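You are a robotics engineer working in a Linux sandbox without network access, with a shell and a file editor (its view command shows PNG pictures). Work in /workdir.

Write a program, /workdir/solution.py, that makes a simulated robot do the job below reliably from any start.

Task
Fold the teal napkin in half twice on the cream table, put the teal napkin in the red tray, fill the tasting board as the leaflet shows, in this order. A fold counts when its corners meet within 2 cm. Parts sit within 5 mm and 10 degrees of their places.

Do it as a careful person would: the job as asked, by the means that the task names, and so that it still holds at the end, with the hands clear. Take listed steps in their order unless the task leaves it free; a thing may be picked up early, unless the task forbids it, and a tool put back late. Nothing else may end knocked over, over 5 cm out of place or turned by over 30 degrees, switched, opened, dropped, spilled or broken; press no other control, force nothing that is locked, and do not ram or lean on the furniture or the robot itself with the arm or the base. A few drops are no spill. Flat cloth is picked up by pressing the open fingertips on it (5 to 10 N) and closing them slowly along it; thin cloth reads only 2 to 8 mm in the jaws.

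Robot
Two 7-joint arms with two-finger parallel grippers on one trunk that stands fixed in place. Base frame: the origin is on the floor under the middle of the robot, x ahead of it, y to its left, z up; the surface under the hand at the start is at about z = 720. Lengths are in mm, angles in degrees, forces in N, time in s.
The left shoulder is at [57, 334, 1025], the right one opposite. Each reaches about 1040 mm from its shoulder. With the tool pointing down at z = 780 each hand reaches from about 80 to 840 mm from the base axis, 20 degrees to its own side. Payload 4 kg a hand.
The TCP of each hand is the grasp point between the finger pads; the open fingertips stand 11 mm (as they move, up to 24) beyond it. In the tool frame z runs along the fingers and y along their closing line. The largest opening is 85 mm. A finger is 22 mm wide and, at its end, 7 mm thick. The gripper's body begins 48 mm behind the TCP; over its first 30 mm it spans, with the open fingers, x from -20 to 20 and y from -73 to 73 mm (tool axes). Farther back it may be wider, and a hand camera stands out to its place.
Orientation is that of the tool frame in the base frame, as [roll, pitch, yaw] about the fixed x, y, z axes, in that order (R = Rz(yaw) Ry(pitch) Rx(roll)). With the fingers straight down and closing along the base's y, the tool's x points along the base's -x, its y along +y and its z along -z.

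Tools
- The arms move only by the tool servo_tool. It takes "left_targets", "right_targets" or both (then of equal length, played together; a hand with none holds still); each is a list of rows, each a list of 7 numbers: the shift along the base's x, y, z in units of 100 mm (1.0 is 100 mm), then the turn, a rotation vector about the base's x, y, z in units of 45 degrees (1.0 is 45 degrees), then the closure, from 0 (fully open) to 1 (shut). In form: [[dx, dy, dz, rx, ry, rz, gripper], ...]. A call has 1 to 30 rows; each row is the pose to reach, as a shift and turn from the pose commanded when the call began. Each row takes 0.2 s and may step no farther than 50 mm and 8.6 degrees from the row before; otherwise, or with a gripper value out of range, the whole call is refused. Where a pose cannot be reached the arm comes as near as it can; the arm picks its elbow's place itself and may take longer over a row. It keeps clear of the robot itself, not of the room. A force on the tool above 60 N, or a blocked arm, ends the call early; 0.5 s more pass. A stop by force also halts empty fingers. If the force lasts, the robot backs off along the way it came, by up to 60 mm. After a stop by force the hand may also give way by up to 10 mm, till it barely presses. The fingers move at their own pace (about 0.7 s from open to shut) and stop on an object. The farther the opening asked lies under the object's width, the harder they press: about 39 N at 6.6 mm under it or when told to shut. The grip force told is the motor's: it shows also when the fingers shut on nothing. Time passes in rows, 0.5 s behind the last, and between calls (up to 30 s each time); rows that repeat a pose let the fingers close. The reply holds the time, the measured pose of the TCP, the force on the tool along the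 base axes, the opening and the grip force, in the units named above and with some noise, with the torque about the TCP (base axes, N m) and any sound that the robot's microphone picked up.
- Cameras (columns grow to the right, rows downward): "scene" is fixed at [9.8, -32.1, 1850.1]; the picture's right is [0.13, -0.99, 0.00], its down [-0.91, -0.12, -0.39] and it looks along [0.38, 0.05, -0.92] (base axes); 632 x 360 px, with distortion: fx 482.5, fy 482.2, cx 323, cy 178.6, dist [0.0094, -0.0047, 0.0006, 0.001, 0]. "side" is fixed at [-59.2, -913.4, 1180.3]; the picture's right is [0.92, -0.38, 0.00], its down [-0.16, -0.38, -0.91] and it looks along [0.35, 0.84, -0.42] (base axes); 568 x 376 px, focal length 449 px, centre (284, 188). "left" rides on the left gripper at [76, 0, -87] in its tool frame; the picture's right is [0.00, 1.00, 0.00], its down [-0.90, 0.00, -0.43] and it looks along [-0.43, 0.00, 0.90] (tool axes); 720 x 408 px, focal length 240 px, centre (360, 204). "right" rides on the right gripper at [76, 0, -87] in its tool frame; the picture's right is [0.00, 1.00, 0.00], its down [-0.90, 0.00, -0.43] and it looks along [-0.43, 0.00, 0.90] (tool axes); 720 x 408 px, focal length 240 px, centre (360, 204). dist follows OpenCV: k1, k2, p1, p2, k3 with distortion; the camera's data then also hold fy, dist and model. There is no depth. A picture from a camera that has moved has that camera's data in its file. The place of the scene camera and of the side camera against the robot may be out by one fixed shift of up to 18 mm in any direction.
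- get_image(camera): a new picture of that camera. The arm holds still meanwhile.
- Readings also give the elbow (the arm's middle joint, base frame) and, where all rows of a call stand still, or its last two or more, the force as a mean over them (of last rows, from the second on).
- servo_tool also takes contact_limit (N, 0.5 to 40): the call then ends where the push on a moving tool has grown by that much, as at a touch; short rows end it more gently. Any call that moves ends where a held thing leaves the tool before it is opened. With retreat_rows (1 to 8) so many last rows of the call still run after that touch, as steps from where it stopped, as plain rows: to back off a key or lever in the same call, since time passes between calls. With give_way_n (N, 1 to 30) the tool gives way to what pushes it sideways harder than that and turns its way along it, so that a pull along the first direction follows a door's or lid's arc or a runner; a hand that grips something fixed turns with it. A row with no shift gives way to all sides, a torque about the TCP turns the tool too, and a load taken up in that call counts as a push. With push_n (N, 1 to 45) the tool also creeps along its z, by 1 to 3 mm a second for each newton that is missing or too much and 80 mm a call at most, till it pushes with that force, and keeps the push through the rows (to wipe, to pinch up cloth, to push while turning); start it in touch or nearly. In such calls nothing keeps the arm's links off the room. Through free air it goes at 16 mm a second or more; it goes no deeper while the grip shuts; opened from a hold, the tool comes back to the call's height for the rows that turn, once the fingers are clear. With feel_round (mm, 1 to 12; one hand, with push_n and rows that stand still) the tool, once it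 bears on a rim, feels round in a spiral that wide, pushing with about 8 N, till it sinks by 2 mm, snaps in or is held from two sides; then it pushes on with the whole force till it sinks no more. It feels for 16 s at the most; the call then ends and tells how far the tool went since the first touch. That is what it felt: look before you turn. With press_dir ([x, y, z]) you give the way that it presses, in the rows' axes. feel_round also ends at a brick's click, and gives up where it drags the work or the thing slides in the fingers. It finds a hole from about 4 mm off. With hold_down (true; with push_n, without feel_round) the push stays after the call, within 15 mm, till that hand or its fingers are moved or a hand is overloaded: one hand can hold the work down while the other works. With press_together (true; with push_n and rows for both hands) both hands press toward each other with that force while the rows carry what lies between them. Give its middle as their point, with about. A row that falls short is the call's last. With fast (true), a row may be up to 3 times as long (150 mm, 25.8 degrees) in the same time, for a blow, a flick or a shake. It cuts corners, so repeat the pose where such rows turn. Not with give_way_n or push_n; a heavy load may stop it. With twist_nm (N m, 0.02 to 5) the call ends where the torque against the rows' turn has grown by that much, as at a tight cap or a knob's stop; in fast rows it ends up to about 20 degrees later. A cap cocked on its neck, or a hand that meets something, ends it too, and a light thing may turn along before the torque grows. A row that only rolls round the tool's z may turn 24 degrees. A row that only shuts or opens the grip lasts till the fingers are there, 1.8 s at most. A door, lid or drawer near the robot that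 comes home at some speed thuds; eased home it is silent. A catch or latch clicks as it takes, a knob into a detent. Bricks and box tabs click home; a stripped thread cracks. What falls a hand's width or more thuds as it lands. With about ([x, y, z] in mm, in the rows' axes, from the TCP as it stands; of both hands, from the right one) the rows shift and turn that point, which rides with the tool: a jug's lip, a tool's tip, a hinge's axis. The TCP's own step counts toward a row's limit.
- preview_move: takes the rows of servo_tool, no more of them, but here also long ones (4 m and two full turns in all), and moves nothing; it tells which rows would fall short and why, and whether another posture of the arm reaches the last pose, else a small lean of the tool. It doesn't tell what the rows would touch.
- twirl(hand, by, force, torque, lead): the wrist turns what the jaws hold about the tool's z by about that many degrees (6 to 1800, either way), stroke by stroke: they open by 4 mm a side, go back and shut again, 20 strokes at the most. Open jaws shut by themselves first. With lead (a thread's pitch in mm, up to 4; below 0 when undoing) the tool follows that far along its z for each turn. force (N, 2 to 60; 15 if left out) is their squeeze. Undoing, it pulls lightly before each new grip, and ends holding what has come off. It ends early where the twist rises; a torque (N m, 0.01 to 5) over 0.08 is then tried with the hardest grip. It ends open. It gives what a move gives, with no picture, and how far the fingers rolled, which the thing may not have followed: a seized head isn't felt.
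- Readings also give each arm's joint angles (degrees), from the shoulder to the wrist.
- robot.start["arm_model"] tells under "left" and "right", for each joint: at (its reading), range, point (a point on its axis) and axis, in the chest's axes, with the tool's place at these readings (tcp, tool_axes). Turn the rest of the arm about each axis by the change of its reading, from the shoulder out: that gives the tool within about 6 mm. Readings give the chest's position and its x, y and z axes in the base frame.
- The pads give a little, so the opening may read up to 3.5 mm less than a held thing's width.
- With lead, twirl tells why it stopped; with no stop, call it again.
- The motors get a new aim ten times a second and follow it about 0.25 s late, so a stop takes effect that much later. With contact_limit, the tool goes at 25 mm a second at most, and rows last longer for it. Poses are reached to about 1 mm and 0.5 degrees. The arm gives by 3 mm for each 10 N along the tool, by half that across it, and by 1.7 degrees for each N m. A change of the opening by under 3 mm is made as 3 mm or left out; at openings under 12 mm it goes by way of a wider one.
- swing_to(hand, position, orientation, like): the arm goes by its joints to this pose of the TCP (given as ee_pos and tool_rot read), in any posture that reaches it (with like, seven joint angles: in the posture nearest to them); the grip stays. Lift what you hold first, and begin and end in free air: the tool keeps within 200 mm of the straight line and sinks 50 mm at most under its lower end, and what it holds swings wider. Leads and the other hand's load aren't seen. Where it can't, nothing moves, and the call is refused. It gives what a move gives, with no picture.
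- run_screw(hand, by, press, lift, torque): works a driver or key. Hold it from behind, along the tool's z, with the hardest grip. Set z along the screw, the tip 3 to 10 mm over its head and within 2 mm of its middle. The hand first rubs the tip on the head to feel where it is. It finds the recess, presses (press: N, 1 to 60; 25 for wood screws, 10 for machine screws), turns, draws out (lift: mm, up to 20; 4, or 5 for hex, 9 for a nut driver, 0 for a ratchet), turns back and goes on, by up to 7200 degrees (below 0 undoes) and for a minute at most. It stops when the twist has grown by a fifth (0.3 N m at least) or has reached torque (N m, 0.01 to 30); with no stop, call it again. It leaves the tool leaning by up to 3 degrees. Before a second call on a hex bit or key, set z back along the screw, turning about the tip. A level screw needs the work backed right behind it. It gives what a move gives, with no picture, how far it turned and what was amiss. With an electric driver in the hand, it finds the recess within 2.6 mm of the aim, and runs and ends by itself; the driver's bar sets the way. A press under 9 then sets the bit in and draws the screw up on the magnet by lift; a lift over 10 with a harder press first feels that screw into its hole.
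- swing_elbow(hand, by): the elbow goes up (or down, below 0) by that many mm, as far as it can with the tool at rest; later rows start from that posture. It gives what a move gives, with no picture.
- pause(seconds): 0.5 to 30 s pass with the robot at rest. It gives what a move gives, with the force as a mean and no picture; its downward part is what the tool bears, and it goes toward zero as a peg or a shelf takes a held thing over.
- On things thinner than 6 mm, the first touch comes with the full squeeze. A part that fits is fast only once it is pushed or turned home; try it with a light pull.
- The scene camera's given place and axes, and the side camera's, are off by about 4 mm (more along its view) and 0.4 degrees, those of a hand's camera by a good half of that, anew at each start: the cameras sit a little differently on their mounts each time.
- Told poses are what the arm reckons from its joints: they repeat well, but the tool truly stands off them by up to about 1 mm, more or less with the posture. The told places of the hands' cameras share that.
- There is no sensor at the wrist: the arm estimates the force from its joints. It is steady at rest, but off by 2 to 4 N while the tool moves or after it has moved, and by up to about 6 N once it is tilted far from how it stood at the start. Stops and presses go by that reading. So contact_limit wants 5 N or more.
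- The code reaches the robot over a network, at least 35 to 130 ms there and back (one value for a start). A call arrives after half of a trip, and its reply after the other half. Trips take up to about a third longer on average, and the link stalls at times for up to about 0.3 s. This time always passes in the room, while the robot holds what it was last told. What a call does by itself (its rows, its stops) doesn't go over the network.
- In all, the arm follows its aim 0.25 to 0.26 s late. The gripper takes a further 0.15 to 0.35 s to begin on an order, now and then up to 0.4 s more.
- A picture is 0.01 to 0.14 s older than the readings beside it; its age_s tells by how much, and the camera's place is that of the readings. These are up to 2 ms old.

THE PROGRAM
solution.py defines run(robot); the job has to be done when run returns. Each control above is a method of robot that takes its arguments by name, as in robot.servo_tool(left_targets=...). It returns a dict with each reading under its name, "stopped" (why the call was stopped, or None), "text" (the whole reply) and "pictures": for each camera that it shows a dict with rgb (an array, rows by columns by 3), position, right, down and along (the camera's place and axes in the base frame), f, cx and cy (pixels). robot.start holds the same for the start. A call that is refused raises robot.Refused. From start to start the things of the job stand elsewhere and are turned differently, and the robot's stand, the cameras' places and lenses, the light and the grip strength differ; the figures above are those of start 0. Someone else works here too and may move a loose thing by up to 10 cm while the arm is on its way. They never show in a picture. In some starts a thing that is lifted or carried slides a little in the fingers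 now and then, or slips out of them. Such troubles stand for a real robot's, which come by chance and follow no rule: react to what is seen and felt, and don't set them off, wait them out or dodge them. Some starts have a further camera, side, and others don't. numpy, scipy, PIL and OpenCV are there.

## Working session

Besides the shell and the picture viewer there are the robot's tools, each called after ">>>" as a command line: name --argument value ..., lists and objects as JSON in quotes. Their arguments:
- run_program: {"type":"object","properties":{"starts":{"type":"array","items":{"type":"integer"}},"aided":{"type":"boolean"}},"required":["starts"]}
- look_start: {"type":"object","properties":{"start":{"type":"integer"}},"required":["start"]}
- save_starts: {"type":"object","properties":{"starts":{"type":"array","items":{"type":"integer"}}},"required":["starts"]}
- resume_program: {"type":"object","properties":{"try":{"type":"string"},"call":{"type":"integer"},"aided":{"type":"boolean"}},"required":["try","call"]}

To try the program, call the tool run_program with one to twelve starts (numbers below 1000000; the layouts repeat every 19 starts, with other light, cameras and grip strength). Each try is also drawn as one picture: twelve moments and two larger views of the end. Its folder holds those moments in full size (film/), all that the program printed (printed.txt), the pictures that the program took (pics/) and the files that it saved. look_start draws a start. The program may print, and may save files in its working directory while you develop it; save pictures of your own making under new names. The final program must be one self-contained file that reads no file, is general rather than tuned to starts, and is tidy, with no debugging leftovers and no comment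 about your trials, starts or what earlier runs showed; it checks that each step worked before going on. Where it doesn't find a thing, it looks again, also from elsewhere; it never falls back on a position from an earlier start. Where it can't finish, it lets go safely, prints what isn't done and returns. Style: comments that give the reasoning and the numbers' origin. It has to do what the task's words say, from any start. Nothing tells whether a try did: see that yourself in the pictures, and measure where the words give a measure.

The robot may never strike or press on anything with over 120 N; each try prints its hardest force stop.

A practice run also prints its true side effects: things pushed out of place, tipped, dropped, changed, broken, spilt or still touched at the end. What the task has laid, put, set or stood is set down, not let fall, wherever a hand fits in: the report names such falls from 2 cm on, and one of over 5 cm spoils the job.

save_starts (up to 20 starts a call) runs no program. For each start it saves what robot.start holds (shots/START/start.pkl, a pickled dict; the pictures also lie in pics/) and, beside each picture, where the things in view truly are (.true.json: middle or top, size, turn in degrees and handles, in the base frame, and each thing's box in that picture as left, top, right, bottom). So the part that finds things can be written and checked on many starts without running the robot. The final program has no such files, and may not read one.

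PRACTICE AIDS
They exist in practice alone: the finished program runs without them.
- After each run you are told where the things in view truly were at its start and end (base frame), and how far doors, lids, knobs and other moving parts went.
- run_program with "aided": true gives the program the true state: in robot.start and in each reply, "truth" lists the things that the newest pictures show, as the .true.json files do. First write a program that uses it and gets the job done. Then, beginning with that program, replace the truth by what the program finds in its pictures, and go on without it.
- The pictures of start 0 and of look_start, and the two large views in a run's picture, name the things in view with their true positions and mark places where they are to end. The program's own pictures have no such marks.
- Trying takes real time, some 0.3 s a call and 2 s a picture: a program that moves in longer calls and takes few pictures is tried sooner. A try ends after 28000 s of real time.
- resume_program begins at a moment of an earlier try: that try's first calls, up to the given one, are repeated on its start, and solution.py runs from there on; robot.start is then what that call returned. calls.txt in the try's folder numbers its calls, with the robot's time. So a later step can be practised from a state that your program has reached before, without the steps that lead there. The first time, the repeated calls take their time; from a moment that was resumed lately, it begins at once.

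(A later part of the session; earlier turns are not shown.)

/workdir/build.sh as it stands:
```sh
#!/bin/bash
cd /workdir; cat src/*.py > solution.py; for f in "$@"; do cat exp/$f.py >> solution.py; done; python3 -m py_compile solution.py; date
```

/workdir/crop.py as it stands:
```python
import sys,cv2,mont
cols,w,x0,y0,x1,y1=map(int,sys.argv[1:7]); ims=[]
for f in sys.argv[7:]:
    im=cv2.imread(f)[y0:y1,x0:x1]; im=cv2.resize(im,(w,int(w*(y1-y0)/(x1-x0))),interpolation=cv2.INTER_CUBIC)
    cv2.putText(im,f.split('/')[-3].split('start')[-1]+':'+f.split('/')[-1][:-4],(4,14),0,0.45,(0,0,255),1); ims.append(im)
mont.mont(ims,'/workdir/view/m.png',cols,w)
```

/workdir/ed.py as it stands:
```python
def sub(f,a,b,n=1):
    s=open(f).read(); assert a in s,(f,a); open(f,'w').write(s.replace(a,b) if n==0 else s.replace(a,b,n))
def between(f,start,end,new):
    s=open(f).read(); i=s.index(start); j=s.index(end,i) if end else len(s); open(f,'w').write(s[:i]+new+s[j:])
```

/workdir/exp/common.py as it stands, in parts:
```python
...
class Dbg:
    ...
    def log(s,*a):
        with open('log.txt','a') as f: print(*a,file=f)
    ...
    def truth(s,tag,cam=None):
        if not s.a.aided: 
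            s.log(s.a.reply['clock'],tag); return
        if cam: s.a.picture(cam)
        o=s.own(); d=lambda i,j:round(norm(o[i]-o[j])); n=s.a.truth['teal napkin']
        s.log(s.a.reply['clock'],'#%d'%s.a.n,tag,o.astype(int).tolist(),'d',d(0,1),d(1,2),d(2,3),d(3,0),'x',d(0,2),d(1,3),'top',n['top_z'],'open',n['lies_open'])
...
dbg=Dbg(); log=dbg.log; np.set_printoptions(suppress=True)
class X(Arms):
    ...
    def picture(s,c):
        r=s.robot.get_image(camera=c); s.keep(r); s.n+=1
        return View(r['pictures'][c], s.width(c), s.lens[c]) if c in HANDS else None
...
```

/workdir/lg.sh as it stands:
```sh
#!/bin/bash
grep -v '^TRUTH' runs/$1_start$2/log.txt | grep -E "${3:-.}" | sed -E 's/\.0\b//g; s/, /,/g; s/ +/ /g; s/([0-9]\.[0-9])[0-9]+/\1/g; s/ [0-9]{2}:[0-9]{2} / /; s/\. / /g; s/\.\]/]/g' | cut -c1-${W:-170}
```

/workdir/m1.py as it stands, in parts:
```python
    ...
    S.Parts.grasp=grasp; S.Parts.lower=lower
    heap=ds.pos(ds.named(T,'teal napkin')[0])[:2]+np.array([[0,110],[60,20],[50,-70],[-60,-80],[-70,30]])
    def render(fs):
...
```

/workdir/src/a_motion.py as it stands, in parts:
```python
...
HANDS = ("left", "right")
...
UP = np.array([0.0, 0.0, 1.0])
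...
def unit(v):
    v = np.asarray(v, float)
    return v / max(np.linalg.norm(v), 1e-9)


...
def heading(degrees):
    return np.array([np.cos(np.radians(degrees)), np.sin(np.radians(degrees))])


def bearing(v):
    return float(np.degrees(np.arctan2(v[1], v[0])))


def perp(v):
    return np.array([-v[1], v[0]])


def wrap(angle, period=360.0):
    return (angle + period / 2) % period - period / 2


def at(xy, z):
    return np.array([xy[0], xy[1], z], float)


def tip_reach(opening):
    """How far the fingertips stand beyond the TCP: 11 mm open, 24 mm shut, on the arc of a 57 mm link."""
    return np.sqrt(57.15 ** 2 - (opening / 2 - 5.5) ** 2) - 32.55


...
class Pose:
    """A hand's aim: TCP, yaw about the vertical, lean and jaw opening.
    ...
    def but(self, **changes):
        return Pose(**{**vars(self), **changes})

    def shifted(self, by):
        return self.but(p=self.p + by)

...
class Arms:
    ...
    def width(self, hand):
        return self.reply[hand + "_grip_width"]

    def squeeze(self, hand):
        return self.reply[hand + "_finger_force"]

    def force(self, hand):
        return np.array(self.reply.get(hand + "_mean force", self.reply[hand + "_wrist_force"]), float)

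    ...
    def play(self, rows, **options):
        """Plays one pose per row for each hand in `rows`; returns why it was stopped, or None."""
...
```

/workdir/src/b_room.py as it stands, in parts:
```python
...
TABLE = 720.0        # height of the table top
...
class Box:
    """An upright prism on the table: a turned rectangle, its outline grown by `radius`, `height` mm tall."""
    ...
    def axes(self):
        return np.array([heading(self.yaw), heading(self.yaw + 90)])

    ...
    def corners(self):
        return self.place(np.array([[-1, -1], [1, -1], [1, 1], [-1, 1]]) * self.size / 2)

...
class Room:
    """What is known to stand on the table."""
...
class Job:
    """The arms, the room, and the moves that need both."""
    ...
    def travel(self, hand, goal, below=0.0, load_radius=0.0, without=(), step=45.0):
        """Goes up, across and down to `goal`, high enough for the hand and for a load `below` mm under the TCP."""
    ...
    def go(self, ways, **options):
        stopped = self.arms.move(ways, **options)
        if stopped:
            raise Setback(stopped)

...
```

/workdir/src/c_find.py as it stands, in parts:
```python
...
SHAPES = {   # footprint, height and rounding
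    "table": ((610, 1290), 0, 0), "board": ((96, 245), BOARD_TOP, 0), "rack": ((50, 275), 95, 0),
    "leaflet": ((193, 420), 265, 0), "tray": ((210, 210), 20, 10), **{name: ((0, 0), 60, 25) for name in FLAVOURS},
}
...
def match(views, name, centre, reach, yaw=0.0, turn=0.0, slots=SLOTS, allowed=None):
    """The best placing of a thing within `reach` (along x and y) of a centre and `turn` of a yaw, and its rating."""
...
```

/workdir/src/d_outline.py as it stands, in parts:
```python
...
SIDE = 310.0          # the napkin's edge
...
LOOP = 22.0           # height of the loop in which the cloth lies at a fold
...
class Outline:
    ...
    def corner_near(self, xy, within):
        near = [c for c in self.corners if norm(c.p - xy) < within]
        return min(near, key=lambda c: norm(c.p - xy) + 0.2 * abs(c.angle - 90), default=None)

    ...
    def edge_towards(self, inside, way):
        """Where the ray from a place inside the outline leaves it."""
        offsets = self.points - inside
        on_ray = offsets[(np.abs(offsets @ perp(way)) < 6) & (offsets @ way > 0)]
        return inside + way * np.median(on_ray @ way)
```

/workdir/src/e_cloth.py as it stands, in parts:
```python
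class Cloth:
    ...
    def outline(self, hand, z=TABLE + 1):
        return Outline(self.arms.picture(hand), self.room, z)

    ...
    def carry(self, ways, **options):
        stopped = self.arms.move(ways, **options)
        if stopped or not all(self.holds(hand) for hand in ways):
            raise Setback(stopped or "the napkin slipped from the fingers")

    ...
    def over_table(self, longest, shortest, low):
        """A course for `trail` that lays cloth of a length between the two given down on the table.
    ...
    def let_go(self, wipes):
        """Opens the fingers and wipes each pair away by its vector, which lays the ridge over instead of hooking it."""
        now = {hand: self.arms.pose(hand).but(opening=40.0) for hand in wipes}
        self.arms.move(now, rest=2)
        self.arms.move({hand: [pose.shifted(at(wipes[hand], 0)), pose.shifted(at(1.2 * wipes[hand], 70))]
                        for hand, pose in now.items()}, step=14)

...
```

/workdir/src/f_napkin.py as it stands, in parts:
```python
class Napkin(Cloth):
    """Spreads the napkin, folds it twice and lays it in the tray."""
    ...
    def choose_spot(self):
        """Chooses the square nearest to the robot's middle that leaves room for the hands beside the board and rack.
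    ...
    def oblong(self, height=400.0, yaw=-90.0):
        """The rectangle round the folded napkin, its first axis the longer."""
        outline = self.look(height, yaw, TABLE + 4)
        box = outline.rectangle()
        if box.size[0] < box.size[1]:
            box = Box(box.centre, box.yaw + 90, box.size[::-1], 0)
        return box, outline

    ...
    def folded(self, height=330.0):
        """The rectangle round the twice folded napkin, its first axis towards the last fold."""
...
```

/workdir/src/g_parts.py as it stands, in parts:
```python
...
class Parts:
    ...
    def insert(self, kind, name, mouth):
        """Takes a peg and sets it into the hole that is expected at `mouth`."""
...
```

```bash
cd /workdir && cat > exp/q.py <<'E'
def resume(robot,run,start):
    a=X(robot)
    for h in HANDS:
        if a.width(h)<12: a.opening[h]=0.0
    import sys,re; sys.path.insert(0,'/workdir'); import tr
    T={t['name']:t for t in tr.truth(start%19)}; a.picture('scene'); T.update(a.truth); room=Room()
    for k,(size,height,radius) in SHAPES.items():
        t=T[dbg.NAMES.get(k,k+' taster')]; box=Box(t.get('centre',t.get('top')),wrap(t['yaw']+90,90),size,height,radius)
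        if k=='table': room.table=box
        else: room.things[k]=box
    for l in open(f'/workdir/runs/{run}_start{start}/log.txt'):
        m=re.match(r'lens (\w+) \[(.*?)\]',l)
        if m: a.lens[m[1]]=np.array(m[2].split(),float)
    job=Job(a,room); n=Napkin(job,np.array(T['teal napkin']['centre'][:2])); n.choose_spot()
    return a,job,n
def wid(a,tag=''):
    log('   ',a.reply['clock'],tag,*[f"{h[0]} z={a.pose(h).p[2]} w={a.width(h)} s={a.squeeze(h)} F={a.force(h).round()}" for h in HANDS])
def pinch2(n,grips,force=8,rows=7,wait=3):
    a=n.arms
    n.job.go({h:p.shifted(9*UP) for h,p in grips.items()},step=30)
    n.job.go({h:p.shifted(3*UP) for h,p in grips.items()},step=30); wid(a,'near')
    now={h:a.pose(h) for h in grips}
    parts=[1]*4+list(np.linspace(1,0,rows+1))+[0]*wait
    a.play({h:[p.but(opening=grips[h].opening*t) for t in parts] for h,p in now.items()},push_n=force,press_dir=[0,0,-1]); wid(a,'shut')
    n.job.go({h:a.pose(h).shifted(6*UP) for h in grips},step=3); wid(a,'up')
def fold2(n,opening=48,depth=(26,24),lean=(13,13),force=8,stretch=2,rows=7,wait=3,bias=6,look=True):
    a=n.arms; box,outline=n.oblong(); way=heading(wrap(box.yaw,180)); across,grips=perp(way),{}
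    for hand,side,d,l in zip(('right','left'),(-1,1),depth,lean):
        place=outline.edge_towards(box.centre-bias*way,side*across)-side*d*across
        pose=Pose(at(place,TABLE+11*np.sin(np.radians(l))),bearing(way)+side*270,-l*side*across,opening)
        grips[hand]=pose.but(p=pose.p-tip_reach(opening)*pose.axes[:,2])
        n.job.travel(hand,grips[hand].shifted(at(100*side*across,150)))
        n.job.go({hand:grips[hand].shifted(40*UP)})
    log('grips',[g.p.round() for g in grips.values()])
    pinch2(n,grips,force,rows,wait)
    dbg.truth('pinched','right'); dbg.truth('pinched','left')
    ends={h:g.but(opening=0.0).shifted(at(s*stretch/2*across,0)) for (h,g),s in zip(grips.items(),(-1,1))}
    n.carry({h:[g.shifted(20*UP),g.shifted(70*UP)] for h,g in ends.items()},step=12); wid(a,'half'); dbg.truth('half','right')
    L=SIDE/2-opening/2+8
    n.carry({h:g.shifted((L+25)*UP) for h,g in ends.items()},step=20,rest=3); wid(a,'hang'); dbg.truth('hang','scene'); a.picture('right')
    c=n.over_table(L,L,LOOP); x0=c[0][0]-70
    n.carry({h:[g.shifted(at((70-b)*way,z)) for b,z in c] for h,g in ends.items()},step=22); dbg.truth('down','scene'); wid(a,'down')
    n.let_go({h:45*way for h in HANDS})
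    n.job.go({h:a.pose(h).shifted(at(120*s*across,80)) for h,s in zip(HANDS,(1,-1))}); n.spine=way; n.centre=box.centre
    if look: n.folded()
    else: dbg.truth('end','scene')
def run(robot):
    f=sorted(glob.glob('/workdir/q/*.py'))[0]; src=open(f).read(); os.rename(f,'variant.txt'); log('VARIANT',f,src.split('\n')[1])
    g=globals(); g['robot']=robot; exec(src,g)
E
./build.sh common q; printf "a,job,n=resume(robot,'032',0)\nfold2(n)\n" > q/01.py;  printf "a,job,n=resume(robot,'032',0)\nfold2(n,opening=66,rows=9)\n" > q/02.py; printf "a,job,n=resume(robot,'032',0)\nfold2(n,opening=56,rows=8,lean=(0,26),depth=(20,28))\n" > q/03.py
```

```text
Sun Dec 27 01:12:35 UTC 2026
```

>>> resume_program --try "032_start0" --call 133 --aided true

```text
start 0: the program ran to its end; ended at 353 s after 30 calls; force stops 0; side effects: none; picture: runs/033_start0/film.png
truly, at the start (base frame, mm): teal napkin middle [493.0, -136.0, 740.0], its own corners [[496.0, -26.0, 721.0], [550.0, -143.0, 739.0], [552.0, -195.0, 721.0], [437.0, -163.0, 721.0]], 21% lying open; cream table top [505.0, -100.0, 720.0], turned -90.0 degrees; red tray top [384.0, -403.0, 724.0], turned -84.0 degrees; vanilla taster middle [428.0, 224.0, 750.0], turned 161.0 degrees; wafer roll middle [557.0, 356.0, 762.0], turned -95.0 degrees; gelato spoon middle [547.0, 237.0, 771.0], turned -95.0 degrees; strawberry taster middle [460.0, 82.0, 750.0], turned -44.0 degrees; wafer roll middle [554.0, 317.0, 762.0], turned -95.0 degrees; gelato spoon middle [543.0, 197.0, 771.0], turned -95.0 degrees; chocolate taster middle [466.0, 393.0, 750.0], turned 99.0 degrees; wafer roll middle [550.0, 277.0, 762.0], turned -95.0 degrees; gelato spoon middle [540.0, 157.0, 771.0], turned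 -95.0 degrees; table number middle [536.0, 117.0, 771.0], turned -95.0 degrees; garnish rack middle [547.0, 237.0, 734.0], turned -95.0 degrees; tasting leaflet middle [699.0, 310.0, 853.0], turned -90.0 degrees; tasting board middle [330.0, 225.0, 730.0], turned -90.0 degrees
truly, at the end (base frame, mm): teal napkin middle [458.0, -154.0, 726.0], its own corners [[405.0, -249.0, 723.0], [390.0, -234.0, 724.0], [351.0, -180.0, 734.0], [377.0, -182.0, 721.0]], 29% lying open; cream table top [505.0, -100.0, 720.0], turned -90.0 degrees; red tray top [384.0, -484.0, 724.0], turned -84.0 degrees; vanilla taster middle [428.0, 224.0, 750.0], turned 161.0 degrees; wafer roll middle [557.0, 356.0, 762.0], turned -95.0 degrees; gelato spoon middle [547.0, 237.0, 771.0], turned -95.0 degrees; strawberry taster middle [460.0, 82.0, 750.0], turned -44.0 degrees; wafer roll middle [554.0, 317.0, 762.0], turned -95.0 degrees; gelato spoon middle [543.0, 197.0, 771.0], turned -95.0 degrees; chocolate taster middle [466.0, 393.0, 750.0], turned 99.0 degrees; wafer roll middle [550.0, 277.0, 762.0], turned -95.0 degrees; gelato spoon middle [540.0, 157.0, 771.0], turned -95.0 degrees; table number middle [536.0, 117.0, 771.0], turned -95.0 degrees; tasting board middle [330.0, 225.0, 730.0], turned -90.0 degrees; garnish rack middle [547.0, 237.0, 734.0], turned -95.0 degrees; red tray middle [384.0, -484.0, 730.0], turned -84.0 degrees
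```

```bash
cd /workdir; W=200 ./lg.sh 033 0; ls runs/033_start0/pics/*.png | tail -12
```

```text
VARIANT /workdir/q/01.py fold2(n)
spot [ 450 -155]
291.5 #3 look [[590,-253,722],[289,-218,724],[286,-212,724],[596,-246,721]] d 303 7 312 9 x 307 308 top 734 open 0.5
 area 0.5 True [159 324] [([299,-63],85,[153,323]),([286,-217],95,[304,154]),([590,-253],102,[29,301]),([620,-100],84,[323,79])]
grips [array([ 439.,-213., 743]),array([452.,-99.,743])]
 311.6 near l z=746.1 w=48 s=0 F=[-0 -1 1] r z=747.2 w=48.4 s=0.2 F=[1 0 2]
 322.3 shut l z=747 w=2.8 s=39.1 F=[-0 -1 8] r z=747.7 w=7.2 s=10.1 F=[-1 -1 8]
 323.9 up l z=748.6 w=2.8 s=39.1 F=[-0 -3 1] r z=751.3 w=2.4 s=38.4 F=[ 0 -0 2]
323.9 #14 pinched [[575,-248,721],[332,-232,722],[316,-228,723],[596,-227,721]] d 244 17 280 30 x 260 264 top 745 open 0.4
323.9 #15 pinched [[575,-248,721],[332,-232,722],[316,-228,723],[596,-227,721]] d 244 17 280 30 x 260 264 top 745 open 0.4
 326 half l z=813.9 w=2.8 s=38.8 F=[ 1 -4 1] r z=813.2 w=2.4 s=39.1 F=[ 1 3 -0]
326 #17 half [[541,-248,721],[351,-230,722],[337,-227,723],[563,-226,721]] d 191 14 226 31 x 205 212 top 806 open 0.3
 328.3 hang l z=907.5 w=2.8 s=38.8 F=[-0 -5 1] r z=907.6 w=2 s=38.4 F=[1 5 1]
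328.3 #19 hang [[452,-247,758],[428,-236,759],[425,-194,721],[453,-193,721]] d 26 57 28 65 x 70 63 top 901 open 0.0
332.4 #22 down [[405,-249,723],[390,-235,723],[352,-180,733],[377,-182,721]] d 21 68 28 73 x 88 55 top 766 open 0.2
 332.4 down l z=764.9 w=2.8 s=39.4 F=[ 0 -3 1] r z=765.7 w=2 s=38.9 F=[ 1 4 -0]
353.3 #30 look [[405,-249,723],[390,-234,724],[351,-180,734],[377,-182,721]] d 21 67 29 73 x 88 54 top 755 open 0.2
 area 0.2 True [179 198] [([390,-67],86,[44,161]),([347,-183],75,[39,98]),([392,-233],105,[18,38]),([409,-248],103,[136,16]),([545,-243],91,[156,138]),([550,-87],87,[161,156])]
runs/033_start0/pics/164_right.png
runs/033_start0/pics/165_scene.png
runs/033_start0/pics/167_right.png
runs/033_start0/pics/180_right.png
runs/033_start0/pics/181_left.png
runs/033_start0/pics/183_right.png
runs/033_start0/pics/185_scene.png
runs/033_start0/pics/186_right.png
runs/033_start0/pics/188_scene.png
runs/033_start0/pics/197_right.png
```

```bash
cd /workdir && P=runs/033_start0/pics; python3 crop.py 2 720 160 120 560 346 $P/180_right.png $P/181_left.png $P/183_right.png $P/186_right.png
```

```text
(no output)
```

View /workdir/view/m.png

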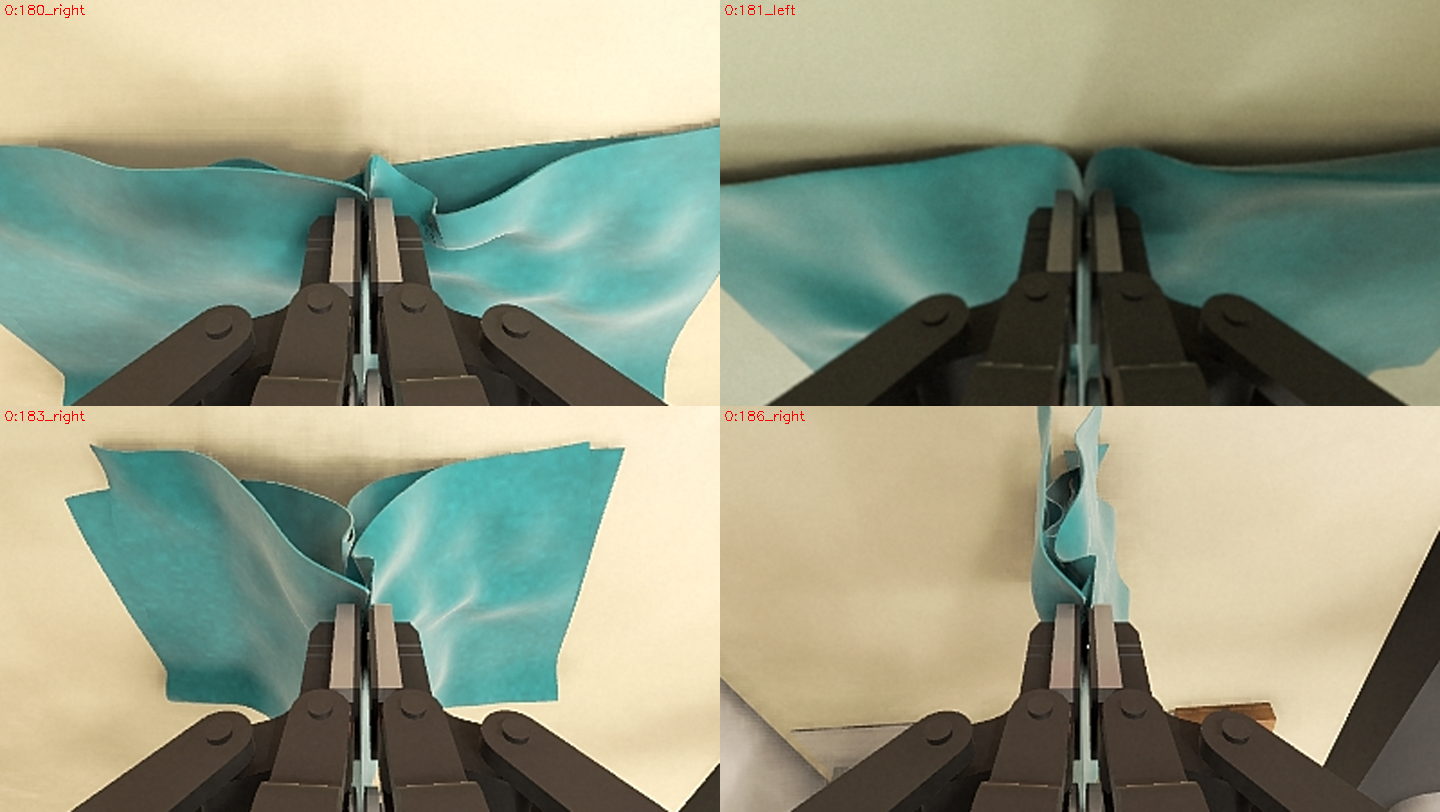

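>>> resume_program --try "032_start0" --call 133 --aided true

```text
start 0: the program ran to its end; ended at 349 s after 30 calls; force stops 0; side effects: none; picture: runs/034_start0/film.png
truly, at the start (base frame, mm): teal napkin middle [493.0, -136.0, 740.0], its own corners [[496.0, -26.0, 721.0], [550.0, -143.0, 739.0], [552.0, -195.0, 721.0], [437.0, -163.0, 721.0]], 21% lying open; cream table top [505.0, -100.0, 720.0], turned -90.0 degrees; red tray top [384.0, -403.0, 724.0], turned -84.0 degrees; vanilla taster middle [428.0, 224.0, 750.0], turned 161.0 degrees; wafer roll middle [557.0, 356.0, 762.0], turned -95.0 degrees; gelato spoon middle [547.0, 237.0, 771.0], turned -95.0 degrees; strawberry taster middle [460.0, 82.0, 750.0], turned -44.0 degrees; wafer roll middle [554.0, 317.0, 762.0], turned -95.0 degrees; gelato spoon middle [543.0, 197.0, 771.0], turned -95.0 degrees; chocolate taster middle [466.0, 393.0, 750.0], turned 99.0 degrees; wafer roll middle [550.0, 277.0, 762.0], turned -95.0 degrees; gelato spoon middle [540.0, 157.0, 771.0], turned -95.0 degrees; table number middle [536.0, 117.0, 771.0], turned -95.0 degrees; garnish rack middle [547.0, 237.0, 734.0], turned -95.0 degrees; tasting leaflet middle [699.0, 310.0, 853.0], turned -90.0 degrees; tasting board middle [330.0, 225.0, 730.0], turned -90.0 degrees
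truly, at the end (base frame, mm): teal napkin middle [473.0, -162.0, 723.0], its own corners [[402.0, -232.0, 721.0], [390.0, -222.0, 726.0], [386.0, -223.0, 726.0], [396.0, -225.0, 722.0]], 26% lying open; cream table top [505.0, -100.0, 720.0], turned -90.0 degrees; red tray top [384.0, -484.0, 724.0], turned -84.0 degrees; vanilla taster middle [428.0, 224.0, 750.0], turned 161.0 degrees; wafer roll middle [557.0, 356.0, 762.0], turned -95.0 degrees; gelato spoon middle [547.0, 237.0, 771.0], turned -95.0 degrees; strawberry taster middle [460.0, 82.0, 750.0], turned -44.0 degrees; wafer roll middle [554.0, 317.0, 762.0], turned -95.0 degrees; gelato spoon middle [543.0, 197.0, 771.0], turned -95.0 degrees; chocolate taster middle [466.0, 393.0, 750.0], turned 99.0 degrees; wafer roll middle [550.0, 277.0, 762.0], turned -95.0 degrees; gelato spoon middle [540.0, 157.0, 771.0], turned -95.0 degrees; table number middle [536.0, 117.0, 771.0], turned -95.0 degrees; tasting board middle [330.0, 225.0, 730.0], turned -90.0 degrees; garnish rack middle [547.0, 237.0, 734.0], turned -95.0 degrees; red tray middle [384.0, -484.0, 730.0], turned -84.0 degrees
```

>>> resume_program --try "032_start0" --call 133 --aided true

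```text
start 0: the program ran to its end; ended at 354 s after 30 calls; force stops 0; side effects: none; picture: runs/035_start0/film.png
truly, at the start (base frame, mm): teal napkin middle [493.0, -136.0, 740.0], its own corners [[496.0, -26.0, 721.0], [550.0, -143.0, 739.0], [552.0, -195.0, 721.0], [437.0, -163.0, 721.0]], 21% lying open; cream table top [505.0, -100.0, 720.0], turned -90.0 degrees; red tray top [384.0, -403.0, 724.0], turned -84.0 degrees; vanilla taster middle [428.0, 224.0, 750.0], turned 161.0 degrees; wafer roll middle [557.0, 356.0, 762.0], turned -95.0 degrees; gelato spoon middle [547.0, 237.0, 771.0], turned -95.0 degrees; strawberry taster middle [460.0, 82.0, 750.0], turned -44.0 degrees; wafer roll middle [554.0, 317.0, 762.0], turned -95.0 degrees; gelato spoon middle [543.0, 197.0, 771.0], turned -95.0 degrees; chocolate taster middle [466.0, 393.0, 750.0], turned 99.0 degrees; wafer roll middle [550.0, 277.0, 762.0], turned -95.0 degrees; gelato spoon middle [540.0, 157.0, 771.0], turned -95.0 degrees; table number middle [536.0, 117.0, 771.0], turned -95.0 degrees; garnish rack middle [547.0, 237.0, 734.0], turned -95.0 degrees; tasting leaflet middle [699.0, 310.0, 853.0], turned -90.0 degrees; tasting board middle [330.0, 225.0, 730.0], turned -90.0 degrees
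truly, at the end (base frame, mm): teal napkin middle [473.0, -167.0, 725.0], its own corners [[409.0, -251.0, 724.0], [405.0, -236.0, 728.0], [401.0, -237.0, 728.0], [395.0, -209.0, 721.0]], 28% lying open; cream table top [505.0, -100.0, 720.0], turned -90.0 degrees; red tray top [384.0, -484.0, 724.0], turned -84.0 degrees; vanilla taster middle [428.0, 224.0, 750.0], turned 161.0 degrees; wafer roll middle [557.0, 356.0, 762.0], turned -95.0 degrees; gelato spoon middle [547.0, 237.0, 771.0], turned -95.0 degrees; strawberry taster middle [460.0, 82.0, 750.0], turned -44.0 degrees; wafer roll middle [554.0, 317.0, 762.0], turned -95.0 degrees; gelato spoon middle [543.0, 197.0, 771.0], turned -95.0 degrees; chocolate taster middle [466.0, 393.0, 750.0], turned 99.0 degrees; wafer roll middle [550.0, 277.0, 762.0], turned -95.0 degrees; gelato spoon middle [540.0, 157.0, 771.0], turned -95.0 degrees; table number middle [536.0, 117.0, 771.0], turned -95.0 degrees; tasting board middle [330.0, 225.0, 730.0], turned -90.0 degrees; red tray middle [384.0, -484.0, 730.0], turned -84.0 degrees; garnish rack middle [547.0, 237.0, 734.0], turned -95.0 degrees
```

```bash
cd /workdir; cat > f2.sh <<'E'
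#!/bin/bash
# f2.sh RUN_startK... : fold-2 logs and the hand pictures
F=""
for r in "$@"; do W=150 ./lg.sh ${r%_*} ${r#*_} | grep -vE "spot|area|grips|near|#15 |#3 look"; F="$F $(ls runs/${r%_*}_start${r#*_}/pics/*{right,left}.png | sort -t/ -k4 -n | tail -5 | head -4)"; done
python3 crop.py 4 400 180 120 540 330 $F
E
chmod +x f2.sh; ./f2.sh 034_0 035_0
```

```text
VARIANT /workdir/q/02.py fold2(n,opening=66,rows=9)
 318.2 shut l z=747 w=2.8 s=38.9 F=[ 1 -1 8] r z=747.4 w=2.8 s=38.9 F=[ 1 -1 8]
 319.2 up l z=747.7 w=2.4 s=38.5 F=[ 0 -2 0] r z=749.1 w=2.8 s=39.2 F=[1 1 0]
319.2 #14 pinched [[556,-246,721],[320,-219,723],[316,-214,724],[558,-242,721]] d 238 6 244 4 x 242 239 top 753 open 0.4
 321.1 half l z=809.9 w=2.4 s=39.3 F=[ 0 -1 0] r z=809.8 w=2.8 s=39.4 F=[ 0 1 -1]
321.1 #17 half [[522,-247,722],[352,-223,724],[347,-219,724],[524,-243,721]] d 172 6 179 5 x 177 173 top 813 open 0.3
 323.4 hang l z=894.2 w=2.4 s=38.8 F=[-0 -1 1] r z=894 w=2.8 s=39.1 F=[-0 1 -0]
323.4 #19 hang [[451,-236,747],[421,-225,749],[428,-227,742],[433,-226,745]] d 32 10 6 21 x 25 13 top 898 open 0.0
327.7 #22 down [[402,-232,721],[387,-225,727],[385,-225,726],[396,-226,722]] d 18 2 12 9 x 19 10 top 766 open 0.2
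 327.7 down l z=761.7 w=2.4 s=38.7 F=[-0 -2 1] r z=761.8 w=2.8 s=39.1 F=[0 1 1]
348.7 #30 look [[402,-232,721],[390,-222,726],[386,-223,726],[396,-225,722]] d 16 4 11 9 x 19 8 top 742 open 0.2
VARIANT /workdir/q/03.py fold2(n,opening=56,rows=8,lean=(0,26),depth=(20,28))
 322.6 shut l z=747.5 w=6.8 s=4.7 F=[-1 -2 8] r z=745.9 w=3.2 s=38.6 F=[0 0 8]
 324.3 up l z=748.9 w=2.8 s=38.8 F=[ 0 -4 1] r z=748.4 w=3.2 s=39.1 F=[2 2 0]
324.3 #14 pinched [[554,-251,721],[318,-222,723],[313,-219,724],[564,-242,721]] d 238 6 252 13 x 243 247 top 750 open 0.4
 326.4 half l z=812.6 w=2.8 s=38.4 F=[ 0 -2 0] r z=809.5 w=3.2 s=39 F=[0 1 0]
326.4 #17 half [[525,-258,721],[349,-221,724],[346,-219,724],[544,-240,721]] d 180 4 199 26 x 183 196 top 811 open 0.3
 328.7 hang l z=903 w=2.8 s=39 F=[ 1 -2 1] r z=900.4 w=3.2 s=38.5 F=[ 1 1 -0]
328.7 #19 hang [[449,-243,754],[425,-221,754],[434,-224,749],[440,-218,734]] d 33 11 17 33 x 25 25 top 901 open 0.0
333 #22 down [[409,-251,724],[390,-229,729],[389,-229,729],[395,-209,721]] d 29 1 22 44 x 30 22 top 763 open 0.2
 333 down l z=764.5 w=2.8 s=39.3 F=[ 1 -2 2] r z=761.5 w=3.2 s=39.2 F=[-0 2 0]
353.9 #30 look [[409,-251,724],[405,-236,728],[401,-237,728],[395,-209,721]] d 16 4 29 44 x 17 30 top 745 open 0.2
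```

View /workdir/view/m.png

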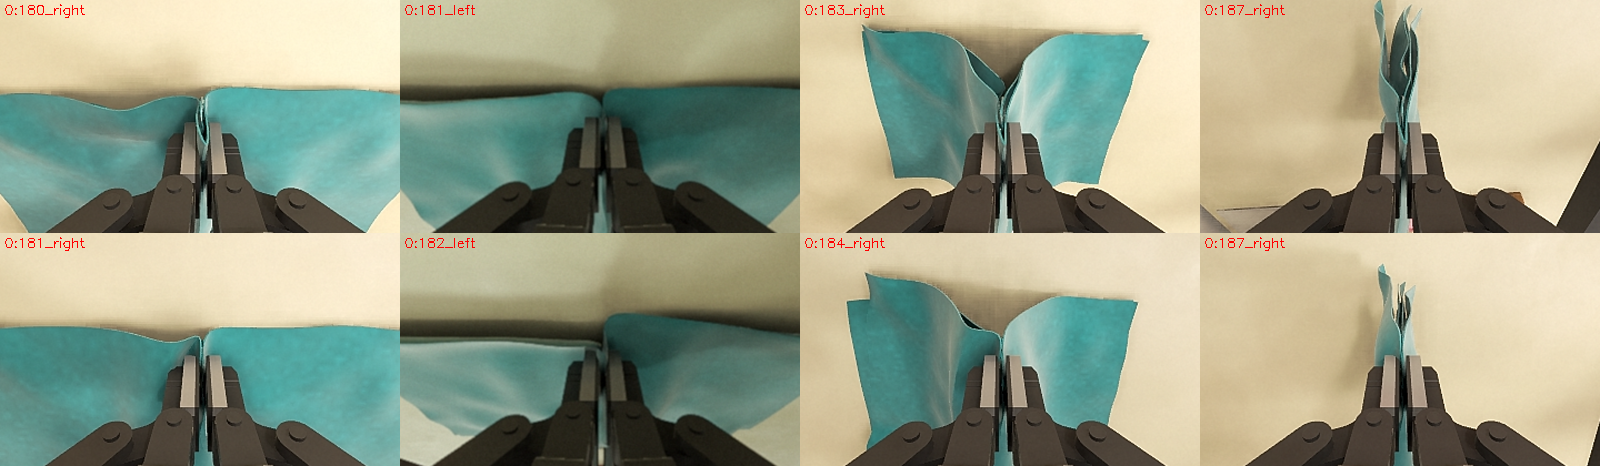

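```bash
cd /workdir && python3 - <<'E'
import ed
s=open('exp/q.py').read()
s=s.replace("""    parts=[1]*4+list(np.linspace(1,0,rows+1))+[0]*wait
    a.play({h:[p.but(opening=grips[h].opening*t) for t in parts] for h,p in now.items()},push_n=force,press_dir=[0,0,-1]); wid(a,'shut')
    n.job.go({h:a.pose(h).shifted(6*UP) for h in grips},step=3); wid(a,'up')""",
"""    a.play({h:[p]*3+[p.but(opening=o) for o in np.linspace(p.opening,13,rows+1)] for h,p in now.items()},push_n=force,press_dir=[0,0,-1]); wid(a,'13')
    a.play({h:[a.pose(h).but(opening=0.0).shifted(wait*UP)]*4 for h in grips}); wid(a,'shut')""")
s=s.replace("""box,outline=n.oblong(); way=heading(wrap(box.yaw,180)); across,grips=perp(way),{}
""","""box,outline=n.oblong(); box.yaw=wrap(box.yaw,180); near,far=[outline.corner_near(p,35).p for p in box.corners()[:2]]
    way=unit(far-near); across,grips=perp(way),{}; box.centre=(near+far)/2+75*across
""")
s=s.replace("opening=48,depth=(26,24),lean=(13,13),force=8,stretch=2,rows=7,wait=3,bias=6","opening=66,depth=(26,24),lean=(13,13),force=8,stretch=2,rows=7,wait=2,bias=5")
open('exp/q.py','w').write(s)
E
./build.sh common q; printf "a,job,n=resume(robot,'032',0)\nfold2(n,look=False)\n" > q/01.py;  printf "a,job,n=resume(robot,'032',0)\nfold2(n,opening=80,rows=9,look=False)\n" > q/02.py; printf "a,job,n=resume(robot,'032',27)\nfold2(n,look=False)\n" > q/03.py; printf "a,job,n=resume(robot,'032',27)\nfold2(n,opening=80,rows=9,look=False)\n" > q/04.py; sed -i 's/|#15 |#3 look"/|#3 look"/; s/tail -5 | head -4/tail -4/' f2.sh
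```

```text
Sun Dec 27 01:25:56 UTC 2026
```

>>> resume_program --try "032_start0" --call 133 --aided true

```text
start 0: the program ran to its end; ended at 332 s after 26 calls; force stops 0; side effects: none; picture: runs/036_start0/film.png
truly, at the start (base frame, mm): teal napkin middle [493.0, -136.0, 740.0], its own corners [[496.0, -26.0, 721.0], [550.0, -143.0, 739.0], [552.0, -195.0, 721.0], [437.0, -163.0, 721.0]], 21% lying open; cream table top [505.0, -100.0, 720.0], turned -90.0 degrees; red tray top [384.0, -403.0, 724.0], turned -84.0 degrees; vanilla taster middle [428.0, 224.0, 750.0], turned 161.0 degrees; wafer roll middle [557.0, 356.0, 762.0], turned -95.0 degrees; gelato spoon middle [547.0, 237.0, 771.0], turned -95.0 degrees; strawberry taster middle [460.0, 82.0, 750.0], turned -44.0 degrees; wafer roll middle [554.0, 317.0, 762.0], turned -95.0 degrees; gelato spoon middle [543.0, 197.0, 771.0], turned -95.0 degrees; chocolate taster middle [466.0, 393.0, 750.0], turned 99.0 degrees; wafer roll middle [550.0, 277.0, 762.0], turned -95.0 degrees; gelato spoon middle [540.0, 157.0, 771.0], turned -95.0 degrees; table number middle [536.0, 117.0, 771.0], turned -95.0 degrees; garnish rack middle [547.0, 237.0, 734.0], turned -95.0 degrees; tasting leaflet middle [699.0, 310.0, 853.0], turned -90.0 degrees; tasting board middle [330.0, 225.0, 730.0], turned -90.0 degrees
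truly, at the end (base frame, mm): teal napkin middle [455.0, -136.0, 730.0], its own corners [[429.0, -225.0, 721.0], [381.0, -211.0, 721.0], [443.0, -146.0, 721.0], [459.0, -134.0, 721.0]], 26% lying open; cream table top [505.0, -100.0, 720.0], turned -90.0 degrees; red tray top [384.0, -484.0, 724.0], turned -84.0 degrees; vanilla taster middle [428.0, 224.0, 750.0], turned 161.0 degrees; wafer roll middle [557.0, 356.0, 762.0], turned -95.0 degrees; gelato spoon middle [547.0, 237.0, 771.0], turned -95.0 degrees; strawberry taster middle [460.0, 82.0, 750.0], turned -44.0 degrees; wafer roll middle [554.0, 317.0, 762.0], turned -95.0 degrees; gelato spoon middle [543.0, 197.0, 771.0], turned -95.0 degrees; chocolate taster middle [466.0, 393.0, 750.0], turned 99.0 degrees; wafer roll middle [550.0, 277.0, 762.0], turned -95.0 degrees; gelato spoon middle [540.0, 157.0, 771.0], turned -95.0 degrees; table number middle [536.0, 117.0, 771.0], turned -95.0 degrees; red tray middle [384.0, -484.0, 730.0], turned -84.0 degrees; garnish rack middle [547.0, 237.0, 734.0], turned -95.0 degrees; tasting leaflet middle [699.0, 310.0, 853.0], turned -90.0 degrees
```

>>> resume_program --try "032_start0" --call 133 --aided true

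```text
start 0: the program ran to its end; ended at 334 s after 26 calls; force stops 0; side effects: none; picture: runs/037_start0/film.png
truly, at the start (base frame, mm): teal napkin middle [493.0, -136.0, 740.0], its own corners [[496.0, -26.0, 721.0], [550.0, -143.0, 739.0], [552.0, -195.0, 721.0], [437.0, -163.0, 721.0]], 21% lying open; cream table top [505.0, -100.0, 720.0], turned -90.0 degrees; red tray top [384.0, -403.0, 724.0], turned -84.0 degrees; vanilla taster middle [428.0, 224.0, 750.0], turned 161.0 degrees; wafer roll middle [557.0, 356.0, 762.0], turned -95.0 degrees; gelato spoon middle [547.0, 237.0, 771.0], turned -95.0 degrees; strawberry taster middle [460.0, 82.0, 750.0], turned -44.0 degrees; wafer roll middle [554.0, 317.0, 762.0], turned -95.0 degrees; gelato spoon middle [543.0, 197.0, 771.0], turned -95.0 degrees; chocolate taster middle [466.0, 393.0, 750.0], turned 99.0 degrees; wafer roll middle [550.0, 277.0, 762.0], turned -95.0 degrees; gelato spoon middle [540.0, 157.0, 771.0], turned -95.0 degrees; table number middle [536.0, 117.0, 771.0], turned -95.0 degrees; garnish rack middle [547.0, 237.0, 734.0], turned -95.0 degrees; tasting leaflet middle [699.0, 310.0, 853.0], turned -90.0 degrees; tasting board middle [330.0, 225.0, 730.0], turned -90.0 degrees
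truly, at the end (base frame, mm): teal napkin middle [484.0, -170.0, 727.0], its own corners [[406.0, -240.0, 724.0], [422.0, -246.0, 730.0], [418.0, -247.0, 730.0], [426.0, -176.0, 734.0]], 24% lying open; cream table top [505.0, -100.0, 720.0], turned -90.0 degrees; red tray top [384.0, -484.0, 724.0], turned -84.0 degrees; vanilla taster middle [428.0, 224.0, 750.0], turned 161.0 degrees; wafer roll middle [557.0, 356.0, 762.0], turned -95.0 degrees; gelato spoon middle [547.0, 237.0, 771.0], turned -95.0 degrees; strawberry taster middle [460.0, 82.0, 750.0], turned -44.0 degrees; wafer roll middle [554.0, 317.0, 762.0], turned -95.0 degrees; gelato spoon middle [543.0, 197.0, 771.0], turned -95.0 degrees; chocolate taster middle [466.0, 393.0, 750.0], turned 99.0 degrees; wafer roll middle [550.0, 277.0, 762.0], turned -95.0 degrees; gelato spoon middle [540.0, 157.0, 771.0], turned -95.0 degrees; table number middle [536.0, 117.0, 771.0], turned -95.0 degrees; red tray middle [384.0, -484.0, 730.0], turned -84.0 degrees; garnish rack middle [547.0, 237.0, 734.0], turned -95.0 degrees; tasting leaflet middle [699.0, 310.0, 853.0], turned -90.0 degrees
```

```bash
cd /workdir; ./f2.sh 036_0 037_0
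```

```text
VARIANT /workdir/q/01.py fold2(n,look=False)
 316 13 l z=747 w=13.2 s=7 F=[ 0 -0 9] r z=747.1 w=13.6 s=6.4 F=[ 1 -0 9]
 317.4 shut l z=747.1 w=10 s=32.2 F=[-0 -0 5] r z=747.3 w=11.2 s=38.1 F=[1 0 5]
317.4 #14 pinched [[571,-247,721],[322,-221,724],[318,-221,724],[576,-241,721]] d 250 4 259 8 x 254 255 top 746 open 0.4
317.4 #15 pinched [[571,-247,721],[322,-221,724],[318,-221,724],[576,-241,721]] d 250 4 259 8 x 254 255 top 746 open 0.4
 319.7 half l z=807.2 w=10 s=32.4 F=[ 1 -3 0] r z=807.6 w=11.2 s=38.1 F=[ 1 2 -0]
319.7 #17 half [[542,-247,721],[342,-223,723],[335,-223,724],[547,-242,721]] d 201 7 213 7 x 208 206 top 804 open 0.3
 322 hang l z=894.3 w=10 s=32.7 F=[ 0 -2 0] r z=894.5 w=11.2 s=37.3 F=[ 0 1 -0]
322 #19 hang [[446,-232,731],[418,-210,751],[438,-173,721],[453,-171,721]] d 41 52 15 62 x 60 60 top 891 open 0.1
326.1 #22 down [[429,-226,721],[382,-211,724],[442,-146,720],[458,-134,721]] d 49 89 20 96 x 81 108 top 777 open 0.2
 326.1 down l z=760.7 w=10 s=32.7 F=[ 1 -1 1] r z=761 w=11.2 s=37.8 F=[1 1 0]
332 #26 end [[429,-225,721],[381,-211,721],[443,-146,721],[459,-134,721]] d 50 90 20 96 x 80 110 top 774 open 0.2
VARIANT /workdir/q/02.py fold2(n,opening=80,rows=9,look=False)
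 318.9 13 l z=747.2 w=12.8 s=0.9 F=[-1 0 9] r z=747.5 w=12 s=6.7 F=[ 0 -1 9]
 320.2 shut l z=747.2 w=2.8 s=38.5 F=[-0 -1 5] r z=747.3 w=4 s=6.5 F=[ 1 -0 5]
320.2 #14 pinched [[553,-249,721],[331,-221,724],[327,-221,723],[555,-244,721]] d 224 4 229 5 x 228 225 top 755 open 0.3
320.2 #15 pinched [[553,-249,721],[331,-221,724],[327,-221,723],[555,-244,721]] d 224 4 229 5 x 228 225 top 755 open 0.3
 322.2 half l z=803.7 w=2.8 s=39.2 F=[-0 -2 1] r z=804.2 w=4 s=6.1 F=[1 2 0]
322.2 #17 half [[523,-254,721],[356,-220,724],[353,-221,723],[525,-248,720]] d 170 3 174 6 x 173 171 top 811 open 0.2
 324.2 hang l z=882.1 w=2.8 s=38.8 F=[ 1 -3 1] r z=882.8 w=4 s=5.8 F=[1 0 0]
324.2 #19 hang [[450,-228,737],[413,-228,753],[421,-231,747],[441,-185,739]] d 40 10 51 44 x 31 53 top 890 open 0.0
328 #22 down [[404,-238,722],[398,-224,726],[395,-225,725],[421,-171,732]] d 16 3 60 70 x 16 58 top 765 open 0.1
 328 down l z=758.2 w=2.8 s=39 F=[ 1 -1 3] r z=756.6 w=4.4 s=7.7 F=[-0 1 2]
333.8 #26 end [[406,-240,724],[422,-246,730],[418,-247,730],[426,-176,734]] d 18 4 72 68 x 15 70 top 747 open 0.2
```

View /workdir/view/m.png

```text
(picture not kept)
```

```bash
cd /workdir && rm -f q/*.py && python3 - <<'E'
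s=open('exp/q.py').read()
i=s.index('def pinch2'); j=s.index("    dbg.truth('pinched','right')")
s=s[:i]+'''def ws(a): return ' '.join(f"{h[0]} {a.width(h)}/{a.squeeze(h):.0f}" for h in HANDS)
def push(a,rows,force=8): a.play(rows,push_n=force,press_dir=[0,0,-1])
def pinch2(n,grips,force=8,rows=9,again=3):
    a=n.arms; out=[]
    n.job.go({h:[p.shifted(9*UP),p.shifted(3*UP)] for h,p in grips.items()},step=30)
    now={h:a.pose(h) for h in grips}
    push(a,{h:[p]*3+[p.but(opening=o) for o in np.linspace(p.opening,0,rows+1)] for h,p in now.items()},force); out.append(ws(a))
    for k in range(again):
        loose=[h for h in grips if a.width(h)>4 or a.squeeze(h)<15]
        if not loose: break
        push(a,{h:[a.pose(h).but(opening=o) for o in (a.width(h)+6+4*k,0)] for h in loose},force); out.append(ws(a))
    log('  ',a.reply['clock'],'pinch',' | '.join(out))
def unpinch2(n,grips,force=8):
    a=n.arms
    push(a,{h:[a.pose(h).but(opening=o) for o in np.linspace(12,p.opening-2,5)] for h,p in grips.items()},force)
    n.job.go({h:a.pose(h).shifted(14*UP) for h in grips})
def grips2(n,opening=66,depth=(26,24),lean=(13,13),bias=10):
    box,outline=n.oblong(); box.yaw=wrap(box.yaw,180); near,far=[outline.corner_near(p,35).p for p in box.corners()[:2]]
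    way=unit(far-near); across,grips=perp(way),{}; box.centre=(near+far)/2+75*across
    for hand,side,d,l in zip(('right','left'),(-1,1),depth,lean):
        place=outline.edge_towards(box.centre-bias*way,side*across)-side*d*across
        pose=Pose(at(place,TABLE+11*np.sin(np.radians(l))),bearing(way)+side*270,-l*side*across,opening)
        grips[hand]=pose.but(p=pose.p-tip_reach(opening)*pose.axes[:,2])
        n.job.travel(hand,grips[hand].shifted(at(100*side*across,150)))
        n.job.go({hand:grips[hand].shifted(40*UP)})
    return grips,way,across,box
def scan(n,offsets,opening=66,rows=9,**k):
    grips,way,across,box=grips2(n,opening,bias=0,**k)
    for d in offsets:
        g={h:p.shifted(at(d*way,0)) for h,p in grips.items()}; log('offset',d)
        n.job.go({h:p.shifted(20*UP) for h,p in g.items()})
        pinch2(n,g,rows=rows); dbg.truth('pinched','right'); unpinch2(n,g)
    dbg.truth('end','right')
def fold2(n,opening=66,force=8,stretch=2,rows=9,look=False,**k):
    a=n.arms; grips,way,across,box=grips2(n,opening,**k)
    pinch2(n,grips,force,rows)
'''+s[j:]
open('exp/q.py','w').write(s)
E
./build.sh common q; printf "a,job,n=resume(robot,'032',0)\nscan(n,[-5,-30,20,-55,45,70,-80,0])\n" > q/01.py;  printf "a,job,n=resume(robot,'032',0)\nfold2(n)\n" > q/02.py
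```

```text
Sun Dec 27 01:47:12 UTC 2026
```

>>> resume_program --try "032_start0" --call 133 --aided true

```text
start 0: the program ran to its end; ended at 494 s after 73 calls; force stops 0; side effects: tf napkin is still touched; picture: runs/038_start0/film.png
truly, at the start (base frame, mm): teal napkin middle [493.0, -136.0, 740.0], its own corners [[496.0, -26.0, 721.0], [550.0, -143.0, 739.0], [552.0, -195.0, 721.0], [437.0, -163.0, 721.0]], 21% lying open; cream table top [505.0, -100.0, 720.0], turned -90.0 degrees; red tray top [384.0, -403.0, 724.0], turned -84.0 degrees; vanilla taster middle [428.0, 224.0, 750.0], turned 161.0 degrees; wafer roll middle [557.0, 356.0, 762.0], turned -95.0 degrees; gelato spoon middle [547.0, 237.0, 771.0], turned -95.0 degrees; strawberry taster middle [460.0, 82.0, 750.0], turned -44.0 degrees; wafer roll middle [554.0, 317.0, 762.0], turned -95.0 degrees; gelato spoon middle [543.0, 197.0, 771.0], turned -95.0 degrees; chocolate taster middle [466.0, 393.0, 750.0], turned 99.0 degrees; wafer roll middle [550.0, 277.0, 762.0], turned -95.0 degrees; gelato spoon middle [540.0, 157.0, 771.0], turned -95.0 degrees; table number middle [536.0, 117.0, 771.0], turned -95.0 degrees; garnish rack middle [547.0, 237.0, 734.0], turned -95.0 degrees; tasting leaflet middle [699.0, 310.0, 853.0], turned -90.0 degrees; tasting board middle [330.0, 225.0, 730.0], turned -90.0 degrees
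truly, at the end (base frame, mm): teal napkin middle [419.0, -163.0, 727.0], its own corners [[512.0, -258.0, 721.0], [319.0, -222.0, 721.0], [305.0, -213.0, 723.0], [513.0, -254.0, 721.0]], 34% lying open; cream table top [505.0, -100.0, 720.0], turned -90.0 degrees; red tray top [384.0, -484.0, 724.0], turned -84.0 degrees; vanilla taster middle [428.0, 224.0, 750.0], turned 161.0 degrees; wafer roll middle [557.0, 356.0, 762.0], turned -95.0 degrees; gelato spoon middle [547.0, 237.0, 771.0], turned -95.0 degrees; strawberry taster middle [460.0, 82.0, 750.0], turned -44.0 degrees; wafer roll middle [554.0, 317.0, 762.0], turned -95.0 degrees; gelato spoon middle [543.0, 197.0, 771.0], turned -95.0 degrees; chocolate taster middle [466.0, 393.0, 750.0], turned 99.0 degrees; wafer roll middle [550.0, 277.0, 762.0], turned -95.0 degrees; gelato spoon middle [540.0, 157.0, 771.0], turned -95.0 degrees; table number middle [536.0, 117.0, 771.0], turned -95.0 degrees; red tray middle [384.0, -484.0, 730.0], turned -84.0 degrees; tasting board middle [330.0, 225.0, 730.0], turned -90.0 degrees; garnish rack middle [547.0, 237.0, 734.0], turned -95.0 degrees
```

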